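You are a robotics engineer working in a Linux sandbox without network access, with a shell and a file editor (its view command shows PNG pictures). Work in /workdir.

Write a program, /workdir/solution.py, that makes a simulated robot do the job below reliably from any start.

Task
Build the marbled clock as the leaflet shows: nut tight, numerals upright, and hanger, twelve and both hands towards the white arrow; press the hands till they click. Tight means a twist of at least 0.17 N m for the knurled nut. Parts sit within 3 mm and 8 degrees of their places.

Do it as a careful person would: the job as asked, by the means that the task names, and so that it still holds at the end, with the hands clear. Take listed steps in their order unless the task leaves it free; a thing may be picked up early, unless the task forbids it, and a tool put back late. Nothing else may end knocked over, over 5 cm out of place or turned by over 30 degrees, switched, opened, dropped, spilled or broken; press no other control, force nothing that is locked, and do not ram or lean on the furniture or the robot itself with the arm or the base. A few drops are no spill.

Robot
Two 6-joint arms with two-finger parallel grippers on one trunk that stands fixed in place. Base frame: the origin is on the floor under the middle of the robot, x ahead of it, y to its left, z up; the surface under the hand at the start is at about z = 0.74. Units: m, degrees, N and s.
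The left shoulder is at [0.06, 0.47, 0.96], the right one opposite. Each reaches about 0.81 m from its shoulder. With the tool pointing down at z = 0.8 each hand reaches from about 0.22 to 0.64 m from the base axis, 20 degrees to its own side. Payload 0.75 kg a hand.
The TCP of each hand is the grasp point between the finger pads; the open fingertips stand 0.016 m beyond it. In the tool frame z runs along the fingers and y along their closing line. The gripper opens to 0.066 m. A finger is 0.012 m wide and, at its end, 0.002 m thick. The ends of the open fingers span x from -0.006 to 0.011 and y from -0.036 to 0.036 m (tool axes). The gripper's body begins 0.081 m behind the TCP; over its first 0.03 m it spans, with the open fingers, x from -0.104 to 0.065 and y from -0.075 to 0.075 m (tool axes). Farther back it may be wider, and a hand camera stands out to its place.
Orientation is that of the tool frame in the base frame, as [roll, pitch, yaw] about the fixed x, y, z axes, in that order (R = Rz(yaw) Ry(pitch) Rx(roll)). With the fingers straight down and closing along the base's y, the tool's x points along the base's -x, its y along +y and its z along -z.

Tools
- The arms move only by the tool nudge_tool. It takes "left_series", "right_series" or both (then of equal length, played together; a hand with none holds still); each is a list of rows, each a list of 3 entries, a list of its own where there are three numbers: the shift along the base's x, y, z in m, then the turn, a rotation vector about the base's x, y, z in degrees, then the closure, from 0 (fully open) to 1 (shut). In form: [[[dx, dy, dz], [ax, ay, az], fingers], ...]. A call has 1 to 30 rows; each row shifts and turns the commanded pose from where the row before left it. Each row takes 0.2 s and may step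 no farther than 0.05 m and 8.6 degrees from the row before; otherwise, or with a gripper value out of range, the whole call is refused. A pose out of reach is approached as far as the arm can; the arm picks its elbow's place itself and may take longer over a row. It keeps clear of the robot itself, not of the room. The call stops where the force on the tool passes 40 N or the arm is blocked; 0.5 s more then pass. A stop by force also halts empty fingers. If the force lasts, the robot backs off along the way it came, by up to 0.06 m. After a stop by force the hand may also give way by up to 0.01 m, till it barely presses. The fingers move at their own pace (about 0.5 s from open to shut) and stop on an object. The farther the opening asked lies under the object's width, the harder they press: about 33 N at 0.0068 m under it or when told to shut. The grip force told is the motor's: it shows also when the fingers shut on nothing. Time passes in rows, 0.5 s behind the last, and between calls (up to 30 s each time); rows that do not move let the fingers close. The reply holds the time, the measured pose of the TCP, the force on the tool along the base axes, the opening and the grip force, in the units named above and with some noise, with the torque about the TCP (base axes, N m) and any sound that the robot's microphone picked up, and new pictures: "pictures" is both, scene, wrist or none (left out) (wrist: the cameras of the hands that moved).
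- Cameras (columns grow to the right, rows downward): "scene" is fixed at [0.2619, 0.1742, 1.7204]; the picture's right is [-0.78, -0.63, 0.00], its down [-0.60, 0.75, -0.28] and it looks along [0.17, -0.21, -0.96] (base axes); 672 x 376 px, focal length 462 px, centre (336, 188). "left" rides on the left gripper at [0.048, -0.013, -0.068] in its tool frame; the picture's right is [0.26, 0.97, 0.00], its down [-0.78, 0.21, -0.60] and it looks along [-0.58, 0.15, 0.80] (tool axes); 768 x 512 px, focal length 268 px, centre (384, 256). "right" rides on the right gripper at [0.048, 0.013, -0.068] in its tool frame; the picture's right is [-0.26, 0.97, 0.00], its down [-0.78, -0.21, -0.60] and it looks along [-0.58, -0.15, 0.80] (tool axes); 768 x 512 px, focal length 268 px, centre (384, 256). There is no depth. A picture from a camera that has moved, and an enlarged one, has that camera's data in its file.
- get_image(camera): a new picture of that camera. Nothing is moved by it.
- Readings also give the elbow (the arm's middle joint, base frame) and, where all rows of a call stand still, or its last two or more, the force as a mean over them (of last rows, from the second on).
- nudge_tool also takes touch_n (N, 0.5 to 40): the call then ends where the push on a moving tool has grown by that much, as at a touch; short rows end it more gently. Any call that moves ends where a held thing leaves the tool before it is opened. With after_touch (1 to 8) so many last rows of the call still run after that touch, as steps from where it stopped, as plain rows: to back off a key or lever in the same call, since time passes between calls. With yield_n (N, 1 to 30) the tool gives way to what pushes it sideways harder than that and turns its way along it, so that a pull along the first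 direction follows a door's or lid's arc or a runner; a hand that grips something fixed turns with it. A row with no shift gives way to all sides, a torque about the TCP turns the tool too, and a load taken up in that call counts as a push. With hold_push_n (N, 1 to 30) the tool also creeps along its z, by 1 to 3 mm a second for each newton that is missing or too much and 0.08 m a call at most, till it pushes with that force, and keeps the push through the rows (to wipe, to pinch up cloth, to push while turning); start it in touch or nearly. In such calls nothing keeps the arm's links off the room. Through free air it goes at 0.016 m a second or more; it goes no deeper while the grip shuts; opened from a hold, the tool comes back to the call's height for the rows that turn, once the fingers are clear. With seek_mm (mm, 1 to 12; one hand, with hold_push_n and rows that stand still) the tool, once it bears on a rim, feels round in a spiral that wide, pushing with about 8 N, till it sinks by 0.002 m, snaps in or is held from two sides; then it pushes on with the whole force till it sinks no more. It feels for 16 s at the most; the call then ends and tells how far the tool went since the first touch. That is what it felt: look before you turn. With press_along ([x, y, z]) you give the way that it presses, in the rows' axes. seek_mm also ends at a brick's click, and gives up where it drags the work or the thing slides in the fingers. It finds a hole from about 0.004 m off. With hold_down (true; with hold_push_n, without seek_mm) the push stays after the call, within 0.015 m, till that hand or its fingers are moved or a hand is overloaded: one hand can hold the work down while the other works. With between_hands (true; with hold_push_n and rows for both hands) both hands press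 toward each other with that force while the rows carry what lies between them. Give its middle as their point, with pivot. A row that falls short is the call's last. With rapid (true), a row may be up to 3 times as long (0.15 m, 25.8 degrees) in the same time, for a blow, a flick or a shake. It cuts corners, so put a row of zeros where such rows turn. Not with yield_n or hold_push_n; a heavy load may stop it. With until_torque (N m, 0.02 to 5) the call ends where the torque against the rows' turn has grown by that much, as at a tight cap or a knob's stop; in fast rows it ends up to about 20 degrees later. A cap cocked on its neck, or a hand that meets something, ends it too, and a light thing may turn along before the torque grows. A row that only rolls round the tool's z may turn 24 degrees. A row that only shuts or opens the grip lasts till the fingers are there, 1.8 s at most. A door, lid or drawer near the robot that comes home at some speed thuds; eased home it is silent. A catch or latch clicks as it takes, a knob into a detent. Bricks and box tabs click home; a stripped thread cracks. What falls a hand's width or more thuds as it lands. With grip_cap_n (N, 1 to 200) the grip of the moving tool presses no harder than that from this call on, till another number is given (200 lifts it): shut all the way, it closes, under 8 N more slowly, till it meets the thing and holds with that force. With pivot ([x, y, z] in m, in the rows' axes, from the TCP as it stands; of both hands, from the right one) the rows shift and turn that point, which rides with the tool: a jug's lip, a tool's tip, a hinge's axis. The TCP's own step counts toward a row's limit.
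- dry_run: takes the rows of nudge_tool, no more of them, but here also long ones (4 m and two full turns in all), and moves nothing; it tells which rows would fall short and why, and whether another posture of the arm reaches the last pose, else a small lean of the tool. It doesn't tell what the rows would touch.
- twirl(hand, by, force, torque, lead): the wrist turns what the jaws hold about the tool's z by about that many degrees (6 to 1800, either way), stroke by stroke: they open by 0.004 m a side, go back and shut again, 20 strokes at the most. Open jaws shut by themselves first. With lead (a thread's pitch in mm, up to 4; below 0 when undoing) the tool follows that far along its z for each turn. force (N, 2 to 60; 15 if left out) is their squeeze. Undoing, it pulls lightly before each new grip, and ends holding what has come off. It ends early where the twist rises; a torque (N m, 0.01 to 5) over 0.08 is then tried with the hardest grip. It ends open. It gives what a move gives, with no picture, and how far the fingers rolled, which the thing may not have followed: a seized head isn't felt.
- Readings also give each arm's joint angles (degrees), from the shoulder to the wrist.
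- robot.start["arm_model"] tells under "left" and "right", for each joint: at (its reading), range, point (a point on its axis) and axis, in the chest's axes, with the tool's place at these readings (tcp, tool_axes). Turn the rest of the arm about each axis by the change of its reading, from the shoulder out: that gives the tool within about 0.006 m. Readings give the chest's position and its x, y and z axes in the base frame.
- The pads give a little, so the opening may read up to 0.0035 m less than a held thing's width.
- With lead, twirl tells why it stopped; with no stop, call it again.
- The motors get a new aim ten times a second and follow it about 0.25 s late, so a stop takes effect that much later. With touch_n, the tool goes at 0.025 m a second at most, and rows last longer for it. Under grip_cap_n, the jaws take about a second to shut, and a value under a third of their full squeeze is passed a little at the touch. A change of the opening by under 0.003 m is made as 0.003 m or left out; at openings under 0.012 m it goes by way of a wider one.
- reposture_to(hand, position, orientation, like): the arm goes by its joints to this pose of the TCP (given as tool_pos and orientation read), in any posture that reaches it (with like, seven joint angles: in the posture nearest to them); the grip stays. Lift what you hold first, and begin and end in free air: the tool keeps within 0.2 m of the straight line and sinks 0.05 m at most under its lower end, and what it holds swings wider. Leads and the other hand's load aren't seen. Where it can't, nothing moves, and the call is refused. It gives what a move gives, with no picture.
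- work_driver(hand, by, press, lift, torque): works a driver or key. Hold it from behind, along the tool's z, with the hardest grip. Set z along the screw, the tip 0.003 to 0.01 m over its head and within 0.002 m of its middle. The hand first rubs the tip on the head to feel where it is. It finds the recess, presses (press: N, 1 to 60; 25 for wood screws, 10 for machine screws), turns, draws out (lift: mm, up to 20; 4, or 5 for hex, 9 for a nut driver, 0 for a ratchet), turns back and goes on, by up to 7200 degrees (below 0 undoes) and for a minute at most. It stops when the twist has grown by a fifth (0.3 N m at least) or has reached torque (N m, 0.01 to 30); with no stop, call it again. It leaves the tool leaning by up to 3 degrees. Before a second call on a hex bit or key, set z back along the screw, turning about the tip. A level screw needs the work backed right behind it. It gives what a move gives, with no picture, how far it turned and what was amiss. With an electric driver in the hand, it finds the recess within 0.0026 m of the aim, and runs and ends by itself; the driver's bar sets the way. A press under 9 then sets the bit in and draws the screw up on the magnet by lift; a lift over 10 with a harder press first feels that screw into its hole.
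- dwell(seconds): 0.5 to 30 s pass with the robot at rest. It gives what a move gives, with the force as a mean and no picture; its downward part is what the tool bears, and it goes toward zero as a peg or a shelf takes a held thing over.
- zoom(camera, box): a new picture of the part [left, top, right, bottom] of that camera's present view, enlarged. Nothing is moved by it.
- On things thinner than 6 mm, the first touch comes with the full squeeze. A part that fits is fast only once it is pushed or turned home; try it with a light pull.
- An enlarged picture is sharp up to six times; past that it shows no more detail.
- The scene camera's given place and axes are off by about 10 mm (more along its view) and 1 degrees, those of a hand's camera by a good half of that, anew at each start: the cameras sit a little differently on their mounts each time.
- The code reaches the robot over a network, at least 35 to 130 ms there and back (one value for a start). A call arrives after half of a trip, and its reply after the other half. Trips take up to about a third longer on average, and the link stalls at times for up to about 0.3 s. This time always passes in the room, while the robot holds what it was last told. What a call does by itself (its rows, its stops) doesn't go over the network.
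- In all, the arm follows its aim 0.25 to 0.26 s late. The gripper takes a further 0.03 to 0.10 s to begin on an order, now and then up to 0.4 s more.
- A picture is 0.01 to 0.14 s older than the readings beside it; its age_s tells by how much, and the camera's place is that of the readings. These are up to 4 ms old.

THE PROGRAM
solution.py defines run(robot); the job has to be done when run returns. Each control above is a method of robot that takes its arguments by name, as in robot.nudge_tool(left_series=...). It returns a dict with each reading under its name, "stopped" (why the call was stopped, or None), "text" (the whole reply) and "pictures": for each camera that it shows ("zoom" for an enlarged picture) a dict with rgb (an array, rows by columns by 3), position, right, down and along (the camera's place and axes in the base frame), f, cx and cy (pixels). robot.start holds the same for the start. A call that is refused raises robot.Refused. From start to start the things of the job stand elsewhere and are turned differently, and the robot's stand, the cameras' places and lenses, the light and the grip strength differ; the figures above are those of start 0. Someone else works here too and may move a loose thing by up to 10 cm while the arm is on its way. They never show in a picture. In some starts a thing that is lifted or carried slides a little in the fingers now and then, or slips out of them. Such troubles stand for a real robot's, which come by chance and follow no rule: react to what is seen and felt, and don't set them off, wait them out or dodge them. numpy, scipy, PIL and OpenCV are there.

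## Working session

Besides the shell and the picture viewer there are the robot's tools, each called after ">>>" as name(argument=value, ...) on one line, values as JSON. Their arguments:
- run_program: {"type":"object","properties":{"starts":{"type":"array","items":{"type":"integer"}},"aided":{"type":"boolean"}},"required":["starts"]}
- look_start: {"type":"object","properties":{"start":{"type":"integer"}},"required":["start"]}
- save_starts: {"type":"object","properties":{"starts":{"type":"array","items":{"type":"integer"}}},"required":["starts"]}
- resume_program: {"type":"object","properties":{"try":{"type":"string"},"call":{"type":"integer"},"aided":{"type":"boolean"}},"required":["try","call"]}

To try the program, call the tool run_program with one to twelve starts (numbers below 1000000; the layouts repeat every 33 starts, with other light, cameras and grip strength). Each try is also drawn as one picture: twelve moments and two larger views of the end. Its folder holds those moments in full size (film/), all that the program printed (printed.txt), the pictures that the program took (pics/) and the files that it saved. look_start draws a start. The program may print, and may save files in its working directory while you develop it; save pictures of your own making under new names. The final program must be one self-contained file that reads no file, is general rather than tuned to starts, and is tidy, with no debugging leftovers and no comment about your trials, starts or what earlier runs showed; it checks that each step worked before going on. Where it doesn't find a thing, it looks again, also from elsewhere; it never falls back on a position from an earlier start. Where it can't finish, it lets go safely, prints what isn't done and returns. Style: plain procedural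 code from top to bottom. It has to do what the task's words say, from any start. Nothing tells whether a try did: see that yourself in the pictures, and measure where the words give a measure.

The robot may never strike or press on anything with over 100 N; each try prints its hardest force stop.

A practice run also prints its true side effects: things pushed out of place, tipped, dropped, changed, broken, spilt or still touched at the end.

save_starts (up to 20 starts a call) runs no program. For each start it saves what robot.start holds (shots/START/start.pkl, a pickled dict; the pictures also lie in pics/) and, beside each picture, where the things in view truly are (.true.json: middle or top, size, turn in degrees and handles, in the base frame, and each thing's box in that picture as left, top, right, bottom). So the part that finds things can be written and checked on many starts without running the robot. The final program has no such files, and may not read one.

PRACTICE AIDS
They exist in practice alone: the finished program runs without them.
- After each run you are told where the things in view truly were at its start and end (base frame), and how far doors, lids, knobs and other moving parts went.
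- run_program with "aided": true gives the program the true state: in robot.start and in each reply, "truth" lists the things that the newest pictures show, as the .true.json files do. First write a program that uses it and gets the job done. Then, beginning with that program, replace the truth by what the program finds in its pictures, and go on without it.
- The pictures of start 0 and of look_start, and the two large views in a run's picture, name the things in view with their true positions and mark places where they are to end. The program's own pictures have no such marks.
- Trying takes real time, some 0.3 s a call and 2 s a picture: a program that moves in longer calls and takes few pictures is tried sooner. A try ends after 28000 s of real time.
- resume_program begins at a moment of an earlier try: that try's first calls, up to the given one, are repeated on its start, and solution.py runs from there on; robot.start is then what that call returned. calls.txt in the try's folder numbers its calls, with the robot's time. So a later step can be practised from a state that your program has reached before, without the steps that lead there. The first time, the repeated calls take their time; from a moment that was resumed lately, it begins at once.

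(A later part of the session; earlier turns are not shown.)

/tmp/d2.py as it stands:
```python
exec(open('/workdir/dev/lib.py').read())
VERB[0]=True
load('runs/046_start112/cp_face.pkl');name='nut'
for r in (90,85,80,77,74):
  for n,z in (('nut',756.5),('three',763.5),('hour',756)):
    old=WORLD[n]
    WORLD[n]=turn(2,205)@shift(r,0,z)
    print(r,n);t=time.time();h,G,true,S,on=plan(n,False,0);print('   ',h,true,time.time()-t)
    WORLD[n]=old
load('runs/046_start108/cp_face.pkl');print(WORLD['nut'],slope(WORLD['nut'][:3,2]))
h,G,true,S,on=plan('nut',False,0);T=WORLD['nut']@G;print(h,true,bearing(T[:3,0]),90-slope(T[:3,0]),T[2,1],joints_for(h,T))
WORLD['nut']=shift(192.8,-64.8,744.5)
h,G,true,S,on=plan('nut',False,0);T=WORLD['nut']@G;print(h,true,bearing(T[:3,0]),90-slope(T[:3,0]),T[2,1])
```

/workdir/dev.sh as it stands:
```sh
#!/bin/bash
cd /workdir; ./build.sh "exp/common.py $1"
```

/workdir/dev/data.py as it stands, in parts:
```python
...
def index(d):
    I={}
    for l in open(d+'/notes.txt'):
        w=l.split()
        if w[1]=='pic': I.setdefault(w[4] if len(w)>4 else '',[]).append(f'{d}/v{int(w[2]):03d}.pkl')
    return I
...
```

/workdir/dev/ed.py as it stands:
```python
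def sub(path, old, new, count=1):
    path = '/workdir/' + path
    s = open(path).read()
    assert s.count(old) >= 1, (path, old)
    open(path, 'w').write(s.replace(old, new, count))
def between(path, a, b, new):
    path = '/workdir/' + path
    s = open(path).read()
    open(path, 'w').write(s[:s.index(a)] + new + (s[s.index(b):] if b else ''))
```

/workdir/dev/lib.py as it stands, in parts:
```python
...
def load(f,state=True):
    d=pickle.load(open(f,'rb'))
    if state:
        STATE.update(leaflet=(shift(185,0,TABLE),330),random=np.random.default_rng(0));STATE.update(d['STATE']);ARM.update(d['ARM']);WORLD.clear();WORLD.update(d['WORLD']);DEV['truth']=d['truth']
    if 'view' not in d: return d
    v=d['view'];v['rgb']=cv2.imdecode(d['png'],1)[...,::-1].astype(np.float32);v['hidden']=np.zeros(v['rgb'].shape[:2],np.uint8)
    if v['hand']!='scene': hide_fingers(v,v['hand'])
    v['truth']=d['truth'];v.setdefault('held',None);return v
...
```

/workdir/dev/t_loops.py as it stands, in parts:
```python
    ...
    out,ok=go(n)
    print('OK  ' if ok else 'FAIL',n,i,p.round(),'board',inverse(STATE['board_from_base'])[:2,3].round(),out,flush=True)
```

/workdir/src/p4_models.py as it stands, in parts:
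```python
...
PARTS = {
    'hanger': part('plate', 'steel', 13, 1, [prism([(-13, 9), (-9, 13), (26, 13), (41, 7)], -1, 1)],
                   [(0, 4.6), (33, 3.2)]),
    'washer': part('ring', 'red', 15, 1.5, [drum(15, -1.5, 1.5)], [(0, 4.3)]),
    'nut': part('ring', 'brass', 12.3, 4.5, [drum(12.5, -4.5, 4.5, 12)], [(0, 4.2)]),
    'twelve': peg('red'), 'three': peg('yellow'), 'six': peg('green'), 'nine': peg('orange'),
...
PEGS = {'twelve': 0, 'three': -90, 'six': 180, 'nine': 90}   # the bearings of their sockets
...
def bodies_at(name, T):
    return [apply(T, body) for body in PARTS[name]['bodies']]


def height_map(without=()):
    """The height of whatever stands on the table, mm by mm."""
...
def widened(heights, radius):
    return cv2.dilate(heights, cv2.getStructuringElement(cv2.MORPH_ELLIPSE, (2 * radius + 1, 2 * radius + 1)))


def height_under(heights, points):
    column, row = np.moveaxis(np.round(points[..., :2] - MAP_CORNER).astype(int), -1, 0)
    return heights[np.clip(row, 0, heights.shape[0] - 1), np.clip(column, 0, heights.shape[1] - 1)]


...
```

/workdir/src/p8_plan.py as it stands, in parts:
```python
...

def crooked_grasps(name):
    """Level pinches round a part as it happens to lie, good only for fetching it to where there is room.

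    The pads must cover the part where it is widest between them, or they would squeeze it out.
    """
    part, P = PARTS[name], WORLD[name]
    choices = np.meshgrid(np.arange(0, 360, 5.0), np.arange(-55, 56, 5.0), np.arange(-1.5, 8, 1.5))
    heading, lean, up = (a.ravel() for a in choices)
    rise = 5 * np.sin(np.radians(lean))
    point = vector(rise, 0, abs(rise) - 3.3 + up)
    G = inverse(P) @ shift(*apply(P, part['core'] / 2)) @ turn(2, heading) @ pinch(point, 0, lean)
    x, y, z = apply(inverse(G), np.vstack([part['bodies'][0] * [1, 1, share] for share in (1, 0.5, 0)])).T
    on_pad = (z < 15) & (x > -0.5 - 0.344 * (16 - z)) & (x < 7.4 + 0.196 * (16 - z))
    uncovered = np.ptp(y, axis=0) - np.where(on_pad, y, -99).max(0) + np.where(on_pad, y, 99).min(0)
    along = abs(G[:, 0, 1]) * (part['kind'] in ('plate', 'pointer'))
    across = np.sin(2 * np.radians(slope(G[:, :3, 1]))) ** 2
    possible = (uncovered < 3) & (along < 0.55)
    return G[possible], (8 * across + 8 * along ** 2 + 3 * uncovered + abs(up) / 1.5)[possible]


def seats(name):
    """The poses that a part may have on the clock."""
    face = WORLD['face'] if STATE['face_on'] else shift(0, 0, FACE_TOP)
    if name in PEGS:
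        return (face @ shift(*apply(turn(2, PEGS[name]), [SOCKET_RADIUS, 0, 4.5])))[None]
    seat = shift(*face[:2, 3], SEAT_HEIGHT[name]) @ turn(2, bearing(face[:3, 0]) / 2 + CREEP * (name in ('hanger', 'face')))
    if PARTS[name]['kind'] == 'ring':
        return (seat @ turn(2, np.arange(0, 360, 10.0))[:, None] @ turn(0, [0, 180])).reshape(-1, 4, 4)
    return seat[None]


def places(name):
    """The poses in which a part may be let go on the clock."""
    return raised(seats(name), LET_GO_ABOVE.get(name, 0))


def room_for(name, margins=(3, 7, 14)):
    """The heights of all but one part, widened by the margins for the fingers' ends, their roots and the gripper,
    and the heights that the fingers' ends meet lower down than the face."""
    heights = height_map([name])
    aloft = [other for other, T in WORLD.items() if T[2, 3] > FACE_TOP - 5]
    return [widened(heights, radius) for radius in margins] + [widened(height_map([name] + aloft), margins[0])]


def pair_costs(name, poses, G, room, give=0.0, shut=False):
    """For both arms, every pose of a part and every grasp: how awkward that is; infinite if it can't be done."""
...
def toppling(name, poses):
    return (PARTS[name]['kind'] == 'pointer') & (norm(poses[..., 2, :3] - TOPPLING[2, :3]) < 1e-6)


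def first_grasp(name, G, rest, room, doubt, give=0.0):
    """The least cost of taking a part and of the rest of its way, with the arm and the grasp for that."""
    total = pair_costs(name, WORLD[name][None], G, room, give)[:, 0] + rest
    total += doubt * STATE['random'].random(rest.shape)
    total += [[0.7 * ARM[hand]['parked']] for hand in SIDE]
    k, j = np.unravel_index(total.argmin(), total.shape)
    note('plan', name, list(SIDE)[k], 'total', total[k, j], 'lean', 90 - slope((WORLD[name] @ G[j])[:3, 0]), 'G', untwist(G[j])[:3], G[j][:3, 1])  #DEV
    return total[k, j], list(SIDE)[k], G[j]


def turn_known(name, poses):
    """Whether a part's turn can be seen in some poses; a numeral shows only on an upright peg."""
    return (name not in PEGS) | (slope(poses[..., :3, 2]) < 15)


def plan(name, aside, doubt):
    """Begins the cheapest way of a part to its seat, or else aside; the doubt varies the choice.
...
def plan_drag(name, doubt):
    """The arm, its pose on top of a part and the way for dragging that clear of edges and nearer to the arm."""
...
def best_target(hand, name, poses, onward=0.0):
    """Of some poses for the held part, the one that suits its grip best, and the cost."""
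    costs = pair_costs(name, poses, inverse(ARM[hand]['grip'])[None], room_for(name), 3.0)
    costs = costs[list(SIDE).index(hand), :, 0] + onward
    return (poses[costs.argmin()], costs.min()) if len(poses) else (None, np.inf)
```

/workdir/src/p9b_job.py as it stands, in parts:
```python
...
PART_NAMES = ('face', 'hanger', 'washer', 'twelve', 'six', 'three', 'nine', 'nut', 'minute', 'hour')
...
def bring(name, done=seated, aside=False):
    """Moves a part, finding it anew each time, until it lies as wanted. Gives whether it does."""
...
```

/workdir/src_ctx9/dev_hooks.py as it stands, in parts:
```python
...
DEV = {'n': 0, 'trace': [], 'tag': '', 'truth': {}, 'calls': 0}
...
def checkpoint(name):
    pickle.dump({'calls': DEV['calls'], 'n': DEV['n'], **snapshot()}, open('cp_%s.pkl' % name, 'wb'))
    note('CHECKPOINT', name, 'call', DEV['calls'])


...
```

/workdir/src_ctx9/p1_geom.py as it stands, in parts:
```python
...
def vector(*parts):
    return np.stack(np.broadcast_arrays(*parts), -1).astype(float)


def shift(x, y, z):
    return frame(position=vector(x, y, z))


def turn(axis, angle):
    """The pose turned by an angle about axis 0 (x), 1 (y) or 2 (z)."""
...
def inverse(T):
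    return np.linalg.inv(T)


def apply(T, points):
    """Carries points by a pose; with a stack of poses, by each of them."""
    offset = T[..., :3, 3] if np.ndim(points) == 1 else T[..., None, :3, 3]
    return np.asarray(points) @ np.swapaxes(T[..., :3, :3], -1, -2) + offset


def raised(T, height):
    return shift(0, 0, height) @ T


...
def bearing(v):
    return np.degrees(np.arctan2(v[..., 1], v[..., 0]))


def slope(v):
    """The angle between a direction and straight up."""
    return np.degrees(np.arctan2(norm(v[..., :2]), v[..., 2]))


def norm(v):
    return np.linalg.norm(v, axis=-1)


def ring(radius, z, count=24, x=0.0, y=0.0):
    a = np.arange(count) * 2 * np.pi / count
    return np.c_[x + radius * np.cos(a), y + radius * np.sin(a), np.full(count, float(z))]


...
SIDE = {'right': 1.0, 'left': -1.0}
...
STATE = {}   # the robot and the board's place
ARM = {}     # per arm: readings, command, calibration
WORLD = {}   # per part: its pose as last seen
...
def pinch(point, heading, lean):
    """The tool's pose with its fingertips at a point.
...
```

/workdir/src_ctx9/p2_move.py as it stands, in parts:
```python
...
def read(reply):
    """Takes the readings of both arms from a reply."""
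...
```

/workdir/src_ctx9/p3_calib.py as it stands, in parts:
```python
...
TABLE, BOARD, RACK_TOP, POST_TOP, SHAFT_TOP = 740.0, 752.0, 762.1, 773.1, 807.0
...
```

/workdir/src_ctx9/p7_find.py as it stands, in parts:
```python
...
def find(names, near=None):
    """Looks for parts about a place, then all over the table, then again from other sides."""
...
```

```bash
cd /workdir && cat > /tmp/ed2.py <<'E'
exec(open('/workdir/dev/ed.py').read())
p='src/p8_plan.py'
between(p,'def crooked_grasps(name):','def seats(name):','''def crooked_grasps(name, room):
    """Level pinches round a part as it happens to lie, good only for fetching it to where there is room.

    The pads must cover the part nearly to where it is widest between them, or they would squeeze it out.
    """
    part, P = PARTS[name], WORLD[name]
    choices = np.meshgrid(np.arange(0, 360, 5.0), np.arange(-55, 56, 10.0), np.arange(-1.5, 8, 1.5), (0, 3.5, 7))
    heading, lean, up, short = (a.ravel() for a in choices)
    rise = 5 * np.sin(np.radians(lean))
    point = vector(rise - short * np.sign(lean), 0, abs(rise) - 3.3 + up)
    G = inverse(P) @ shift(*apply(P, part['core'] / 2)) @ turn(2, heading) @ pinch(point, 0, lean)
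    along = abs(G[:, 0, 1]) * (part['kind'] in ('plate', 'pointer'))
    across = np.sin(2 * np.radians(slope(G[:, :3, 1]))) ** 2
    possible = np.isfinite(pair_costs(name, P[None], G, room)).any((0, 1)) & (along < 0.55)
    G, cost = G[possible], (8 * across + 8 * along ** 2 + abs(up) / 1.5 + short / 2)[possible]
    x, y, z = apply(inverse(G), np.vstack([part['bodies'][0] * [1, 1, share] for share in (1, 0.5, 0)])).T
    on_pad = (z < 15) & (x > -0.5 - 0.344 * (16 - z)) & (x < 7.4 + 0.196 * (16 - z))
    uncovered = np.ptp(y, axis=0) - np.where(on_pad, y, -99).max(0) + np.where(on_pad, y, 99).min(0)
    return G[uncovered < 2.5], (cost + 3 * uncovered)[uncovered < 2.5]


''')
sub(p,"crooked_grasps(name)\n","crooked_grasps(name, room)\n")
sub(p,'''    total = pair_costs(name, WORLD[name][None], G, room, give)[:, 0] + rest
''','''    if not len(G):
        return np.inf, None, None
    total = pair_costs(name, WORLD[name][None], G, room, give)[:, 0] + rest
''')
E
python3 /tmp/ed2.py; python3 /tmp/d2.py 2>&1 | grep -v "total inf"
cat > dev/t_dist.py <<'E'
exec(open('/workdir/dev/lib.py').read())
seed=int(sys.argv[1]);rng=np.random.default_rng(seed);N=int(sys.argv[2])
runs={}
for f in sorted(glob.glob('/workdir/runs/04[3456]_*/cp_face.pkl')): runs[int(f.split('start')[1].split('/')[0])%33]=f
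runs=list(runs.values())
R=[]
def note(*a): R.append(a)
def rest_on(n,T):
    h=height_map(WORLD);pts=np.vstack(bodies_at(n,T))
    return raised(T,-(pts[:,2]-height_under(h,pts)).min())
def disturb(n):
    h=widened(height_map([n]+[m for m,T in WORLD.items() if T[2,3]>777]),2)
    for _ in range(200):
        T=shift(*(turn(2,rng.uniform(0,360))[:2,0]*rng.uniform(50,100)),0)@WORLD[n]
        g=height_under(h,np.vstack(bodies_at(n,T)))
        if np.ptp(g)==0 and g.max()<=BOARD and T[0,3]>-185 and (g.max()==BOARD)==(height_under(h,WORLD[n][:3,3])>=BOARD): return rest_on(n,T)
def go(n):
    out=''
    for k in range(8):
        true_roll=rng.uniform(0,360) if not turn_known(n,WORLD[n]) else 0
        h,G,true,S,on=plan(n,False,k/3)
        if h is None:
            h,G,way=plan_drag(n,k/3)
            if h is None: out+='x'; 
            else: out+='D';WORLD[n]=rest_on(n,shift(*way)@WORLD[n])
            if out.endswith('xx'): return out,False
            continue
        ARM[h]['grip']=inverse(G)@turn(2,true_roll*true);seat,a=best_target(h,n,places(n));st,b=best_target(h,n,S,on)
        if true and a<b: return out+'P',True
        if b==np.inf:
            ARM[h]['grip']=inverse(G);st,b=best_target(h,n,S,on);out+='!'
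            if b==np.inf: out+='b';continue
        out+='>' if true else '~'
        if toppling(n,st): st=shift(*st[:2,3],752+PARTS[n]['half'])@turn(2,bearing(st[:3,0]));out+='T'
        WORLD[n]=st
    return out,False
names=['hanger','washer','face','nut','twelve','three','six','nine','hour','minute']
for trial in range(N):
    f=runs[rng.integers(len(runs))];load(f)
    n=rng.choice(names[3:])
    if n not in WORLD: continue
    for m in names[3:names.index(n)]: WORLD[m]=seats(m)[0]
    if names.index(n)>3: WORLD['nut']=shift(0,0,786.5)
    T=disturb(n)
    if T is None: continue
    WORLD[n]=T;p=T[:3,3].copy()
    out,ok=go(n)
    print('OK  ' if ok else 'FAIL',n,'tilt',slope(T[:3,2]).round(),'yaw',bearing(T[:3,0]).round(),p.round(),'r',norm(p[:2]).round(),'board',inverse(STATE['board_from_base'])[:2,3].round(),out,flush=True)
E
export OMP_NUM_THREADS=1; (timeout 500 python3 dev/t_dist.py 1 300 > /tmp/a1.txt &  timeout 500 python3 dev/t_dist.py 2 300 > /tmp/a2.txt; wait); cat /tmp/a1.txt /tmp/a2.txt | wc -l; cat /tmp/a1.txt /tmp/a2.txt | awk '{print $1,$NF}' | sort | uniq -c | sort -rn;  cat /tmp/a1.txt /tmp/a2.txt | grep "FAIL\|D[^ ]*$"
```

```text
90 nut
plan nut left total 2.06 lean 15.0 G [ 6.23 -0.   12.54] [0. 1. 0.]
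    left True 2.358144521713257
90 three
plan three left total 8.11 lean 15.0 G [ 6.23 -0.   12.54] [0. 1. 0.]
    left True 0.717095136642456
90 hour
plan hour left total 9.41 lean 15.0 G [ 6.23 -0.   13.04] [0. 1. 0.]
    left True 0.2287900447845459
85 nut
plan nut right total 12.09 lean -45.0 G [ 5.3   0.   14.02] [ 0. -1.  0.]
    right True 2.8657419681549072
85 three
plan three left total 13.76 lean 15.0 G [13.23  0.   12.54] [-0.  1.  0.]
    left False 1.3097352981567383
85 hour
plan hour right total 24.27 lean -45.0 G [ 5.3   0.   14.52] [ 0. -1.  0.]
    right True 0.47830677032470703
80 nut
    None True 4.231950759887695
80 three
    None True 0.7738275527954102
80 hour
plan hour left total 21.28 lean -35.0 G [10.4  -0.91 14.68] [-0.09 -1.    0.  ]
    left False 0.6451561450958252
77 nut
    None True 5.187058448791504
77 three
    None True 1.3427727222442627
77 hour
    None True 0.35116028785705566
74 nut
    None True 3.4085917472839355
74 three
    None True 1.401137351989746
74 hour
    None True 0.3393685817718506
[[  0.64  -0.07   0.76 166.24]
 [  0.11   0.99  -0.   -81.96]
 [ -0.76   0.08   0.65 752.38]
 [  0.     0.     0.     1.  ]] 49.65472204381832
plan nut right total 36.57 lean -35.83 G [-10.01  -3.64   6.56] [-0.34  0.94  0.  ]
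right True -177.54785429713343 -35.82819720775163 0.3371862731558785 [36.21 65.41 48.13  8.38 25.39 21.34]
None True 180.0 -5.0 -1.2199866483456202e-16
413
    333 OK P
     19 OK >P
     16 FAIL xx
     14 OK ~P
      7 OK DP
      3 OK ~>TP
      3 OK DD~P
      3 OK D>P
      3 OK !>>P
      2 OK D>>P
      1 OK ~~TP
      1 OK ~>P
      1 OK ~>>P
      1 OK D~~TP
      1 OK D~P
      1 OK D~>TP
      1 OK DD~>TP
      1 OK DDD~P
      1 OK DDDD>>TP
      1 OK >>P
OK   minute tilt 76.0 yaw -92.0 [ 210. -252.  750.] r 328.0 board [440.  40.] DD~P
OK   three tilt 180.0 yaw -1.0 [ 200. -315.  745.] r 374.0 board [440.  50.] D>>P
OK   three tilt 0.0 yaw 162.0 [ 253. -305.  752.] r 396.0 board [410.  90.] D>P
OK   minute tilt 0.0 yaw 44.0 [-65.  54. 758.] r 84.0 board [450.  50.] DP
FAIL nine tilt 0.0 yaw 16.0 [ 62. -12. 764.] r 64.0 board [410.  90.] xx
FAIL nine tilt 0.0 yaw 120.0 [ 77.  -8. 764.] r 78.0 board [400.  -0.] xx
OK   six tilt 0.0 yaw -59.0 [188. -42. 752.] r 192.0 board [450.  40.] DP
OK   three tilt 0.0 yaw 121.0 [ 82.  13. 764.] r 83.0 board [460.  80.] DP
OK   six tilt 0.0 yaw -108.0 [ 93. -11. 764.] r 94.0 board [490. -20.] D>P
OK   nut tilt 0.0 yaw 11.0 [186. -58. 745.] r 195.0 board [460.  50.] D~P
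OK   six tilt 0.0 yaw -108.0 [146. -13. 764.] r 147.0 board [490. -20.] D>P
FAIL nut tilt 0.0 yaw -1.0 [ 77. -13. 757.] r 78.0 board [390. -20.] xx
FAIL nut tilt 0.0 yaw 13.0 [ 62.  11. 757.] r 63.0 board [460. 160.] xx
OK   hour tilt 180.0 yaw 70.0 [ 171. -195.  744.] r 259.0 board [460. -60.] D~>TP
FAIL nine tilt 0.0 yaw 54.0 [-65. -26. 764.] r 70.0 board [490. -20.] xx
FAIL hour tilt 0.0 yaw -121.0 [-67.  -9. 756.] r 67.0 board [510. 110.] xx
OK   minute tilt 180.0 yaw -98.0 [ 194. -258.  746.] r 323.0 board [450.  60.] DD~>TP
FAIL three tilt 180.0 yaw -1.0 [ 304. -313.  745.] r 437.0 board [440.  50.] xx
OK   minute tilt 76.0 yaw -92.0 [ 268. -164.  750.] r 314.0 board [440.  40.] DD~P
OK   nine tilt 180.0 yaw 0.0 [178. -65. 745.] r 190.0 board [450.  50.] D>>P
OK   hour tilt 180.0 yaw 70.0 [179. -58. 744.] r 188.0 board [460. -60.] DDDD>>TP
OK   hour tilt 0.0 yaw -91.0 [ 84.  -8. 756.] r 84.0 board [400.  -0.] DP
OK   minute tilt 76.0 yaw -92.0 [ 248. -255.  750.] r 356.0 board [440.  40.] DDD~P
OK   minute tilt 76.0 yaw -92.0 [ 220. -252.  750.] r 335.0 board [440.  40.] DD~P
FAIL three tilt 0.0 yaw -0.0 [-68.  10. 764.] r 69.0 board [470. 200.] xx
FAIL three tilt 0.0 yaw 121.0 [ 79. -16. 764.] r 81.0 board [460.  80.] xx
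FAIL twelve tilt 180.0 yaw 0.0 [ 242. -309.  745.] r 393.0 board [410.  60.] xx
FAIL twelve tilt 180.0 yaw 0.0 [ 291. -285.  745.] r 407.0 board [410.  60.] xx
FAIL nine tilt 0.0 yaw -136.0 [-69. -21. 764.] r 72.0 board [440.  40.] xx
OK   hour tilt 0.0 yaw -157.0 [-40.  68. 756.] r 79.0 board [450.  10.] DP
FAIL six tilt 0.0 yaw -137.0 [-72.  -4. 764.] r 72.0 board [420.  90.] xx
OK   twelve tilt 0.0 yaw 104.0 [ 81. -14. 764.] r 82.0 board [450. -40.] DP
OK   three tilt 0.0 yaw -48.0 [ 82.  -7. 764.] r 82.0 board [450. -40.] DP
OK   hour tilt 90.0 yaw 89.0 [191. -14. 749.] r 192.0 board [450.  40.] D~~TP
FAIL six tilt 0.0 yaw -137.0 [-73. -26. 764.] r 78.0 board [420.  90.] xx
FAIL three tilt 0.0 yaw 91.0 [-75.  -0. 764.] r 75.0 board [510. 110.] xx
FAIL twelve tilt 0.0 yaw -131.0 [-67.  17. 764.] r 69.0 board [400. 170.] xx
```

```bash
cd /workdir && cat > /tmp/ed3.py <<'E'
exec(open('/workdir/dev/ed.py').read())
p='src/p8_plan.py'
between(p,'def plan_drag(name, doubt):','def best_target','''def plan_drag(name, doubt):
    """The arm, its pose on top of a part and the way for dragging that clear of edges and nearer to the arm.

    A corner of the shut fingertips hooks into the part's hole where it can, for they slide on a smooth top.
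    """
    part, P, heights = PARTS[name], WORLD[name], height_map([name])
    top = np.r_[P[:2, 3], np.vstack(bodies_at(name, P)[:1 + (name in PEGS)])[:, 2].max()]
    corners = np.vstack(bodies_at(name, P))
    ways = np.vstack([ring(length, 0, 16) for length in (20, 45)])
    ground = height_under(heights, top + ways)
    on_the_way = height_under(heights, corners + ways[:, None, None] * np.linspace(0.4, 1, 4)[:, None, None])
    crowded = sum(height_under(widened(heights, radius), top + ways) > ground + 2 for radius in (12, 18, 24, 30))
    cost = 40 * (on_the_way > corners[:, 2].min() + 3).mean((1, 2)) + crowded + 4 * (ground < min(BOARD, top[2] - 17))
    cost += 3 * doubt * STATE['random'].random(len(ways))
    spots = np.vstack([[0, 0, 0], ring(0.6 * part['radius'], 0, 6)])
    choices = np.meshgrid(np.arange(0, 360, 10.0), (-45, -35, -25, 15, 25, 35), range(len(spots)))
    heading, lean, spot = (a.ravel() for a in choices)
    G = inverse(P) @ pinch(top + spots[spot], heading, lean) @ shift(5 * np.sign(lean), 0, 0)
    slipping = np.where(spot > 0, 12, 3 * (abs(lean) < 30)) if part['holes'] else 2 * (spot > 0)
    poses = shift(*np.vstack([[0, 0, 0], ways]).T) @ P
    roomy, tight = (pair_costs(name, poses, G, room_for(name, margins), 3.0, shut=True)
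                    for margins in ((3, 7, 14), (1, 2, 4)))
    costs = np.minimum(roomy, tight + 4)
    total = costs[:, :1] + costs[:, 1:] + cost[:, None] + slipping
    k, i, j = np.unravel_index(total.argmin(), total.shape)
    note('plan drag', name, list(SIDE)[k], total.min(), cost[i], ways[i], spot[j], heading[j], lean[j])  #DEV
    return list(SIDE)[k] if np.isfinite(total.min()) else None, G[j], ways[i]


''')
E
python3 /tmp/ed3.py
cat > exp/odd.py <<'E'


def lies_well(name):
    T = WORLD[name]
    return (slope(T[:3, 2]) < 10 or PARTS[name]['kind'] == 'ring' and slope(T[:3, 2]) > 170) and T[2, 3] > 752 and abs(T[0, 3]) < 150


def build(to_do):
    find(PART_NAMES)
    checkpoint('found')
    for name in PART_NAMES[3:]:
        if name in WORLD and not lies_well(name):
            note('ODD', name, WORLD[name][:3, 3], slope(WORLD[name][:3, 2]))
            ok = bring(name, lies_well, aside=True)
            note('STEP', name, ok)
            print(name, ok)
    to_do.clear()
E
./dev.sh exp/odd.py
```

```text
(no output)
```

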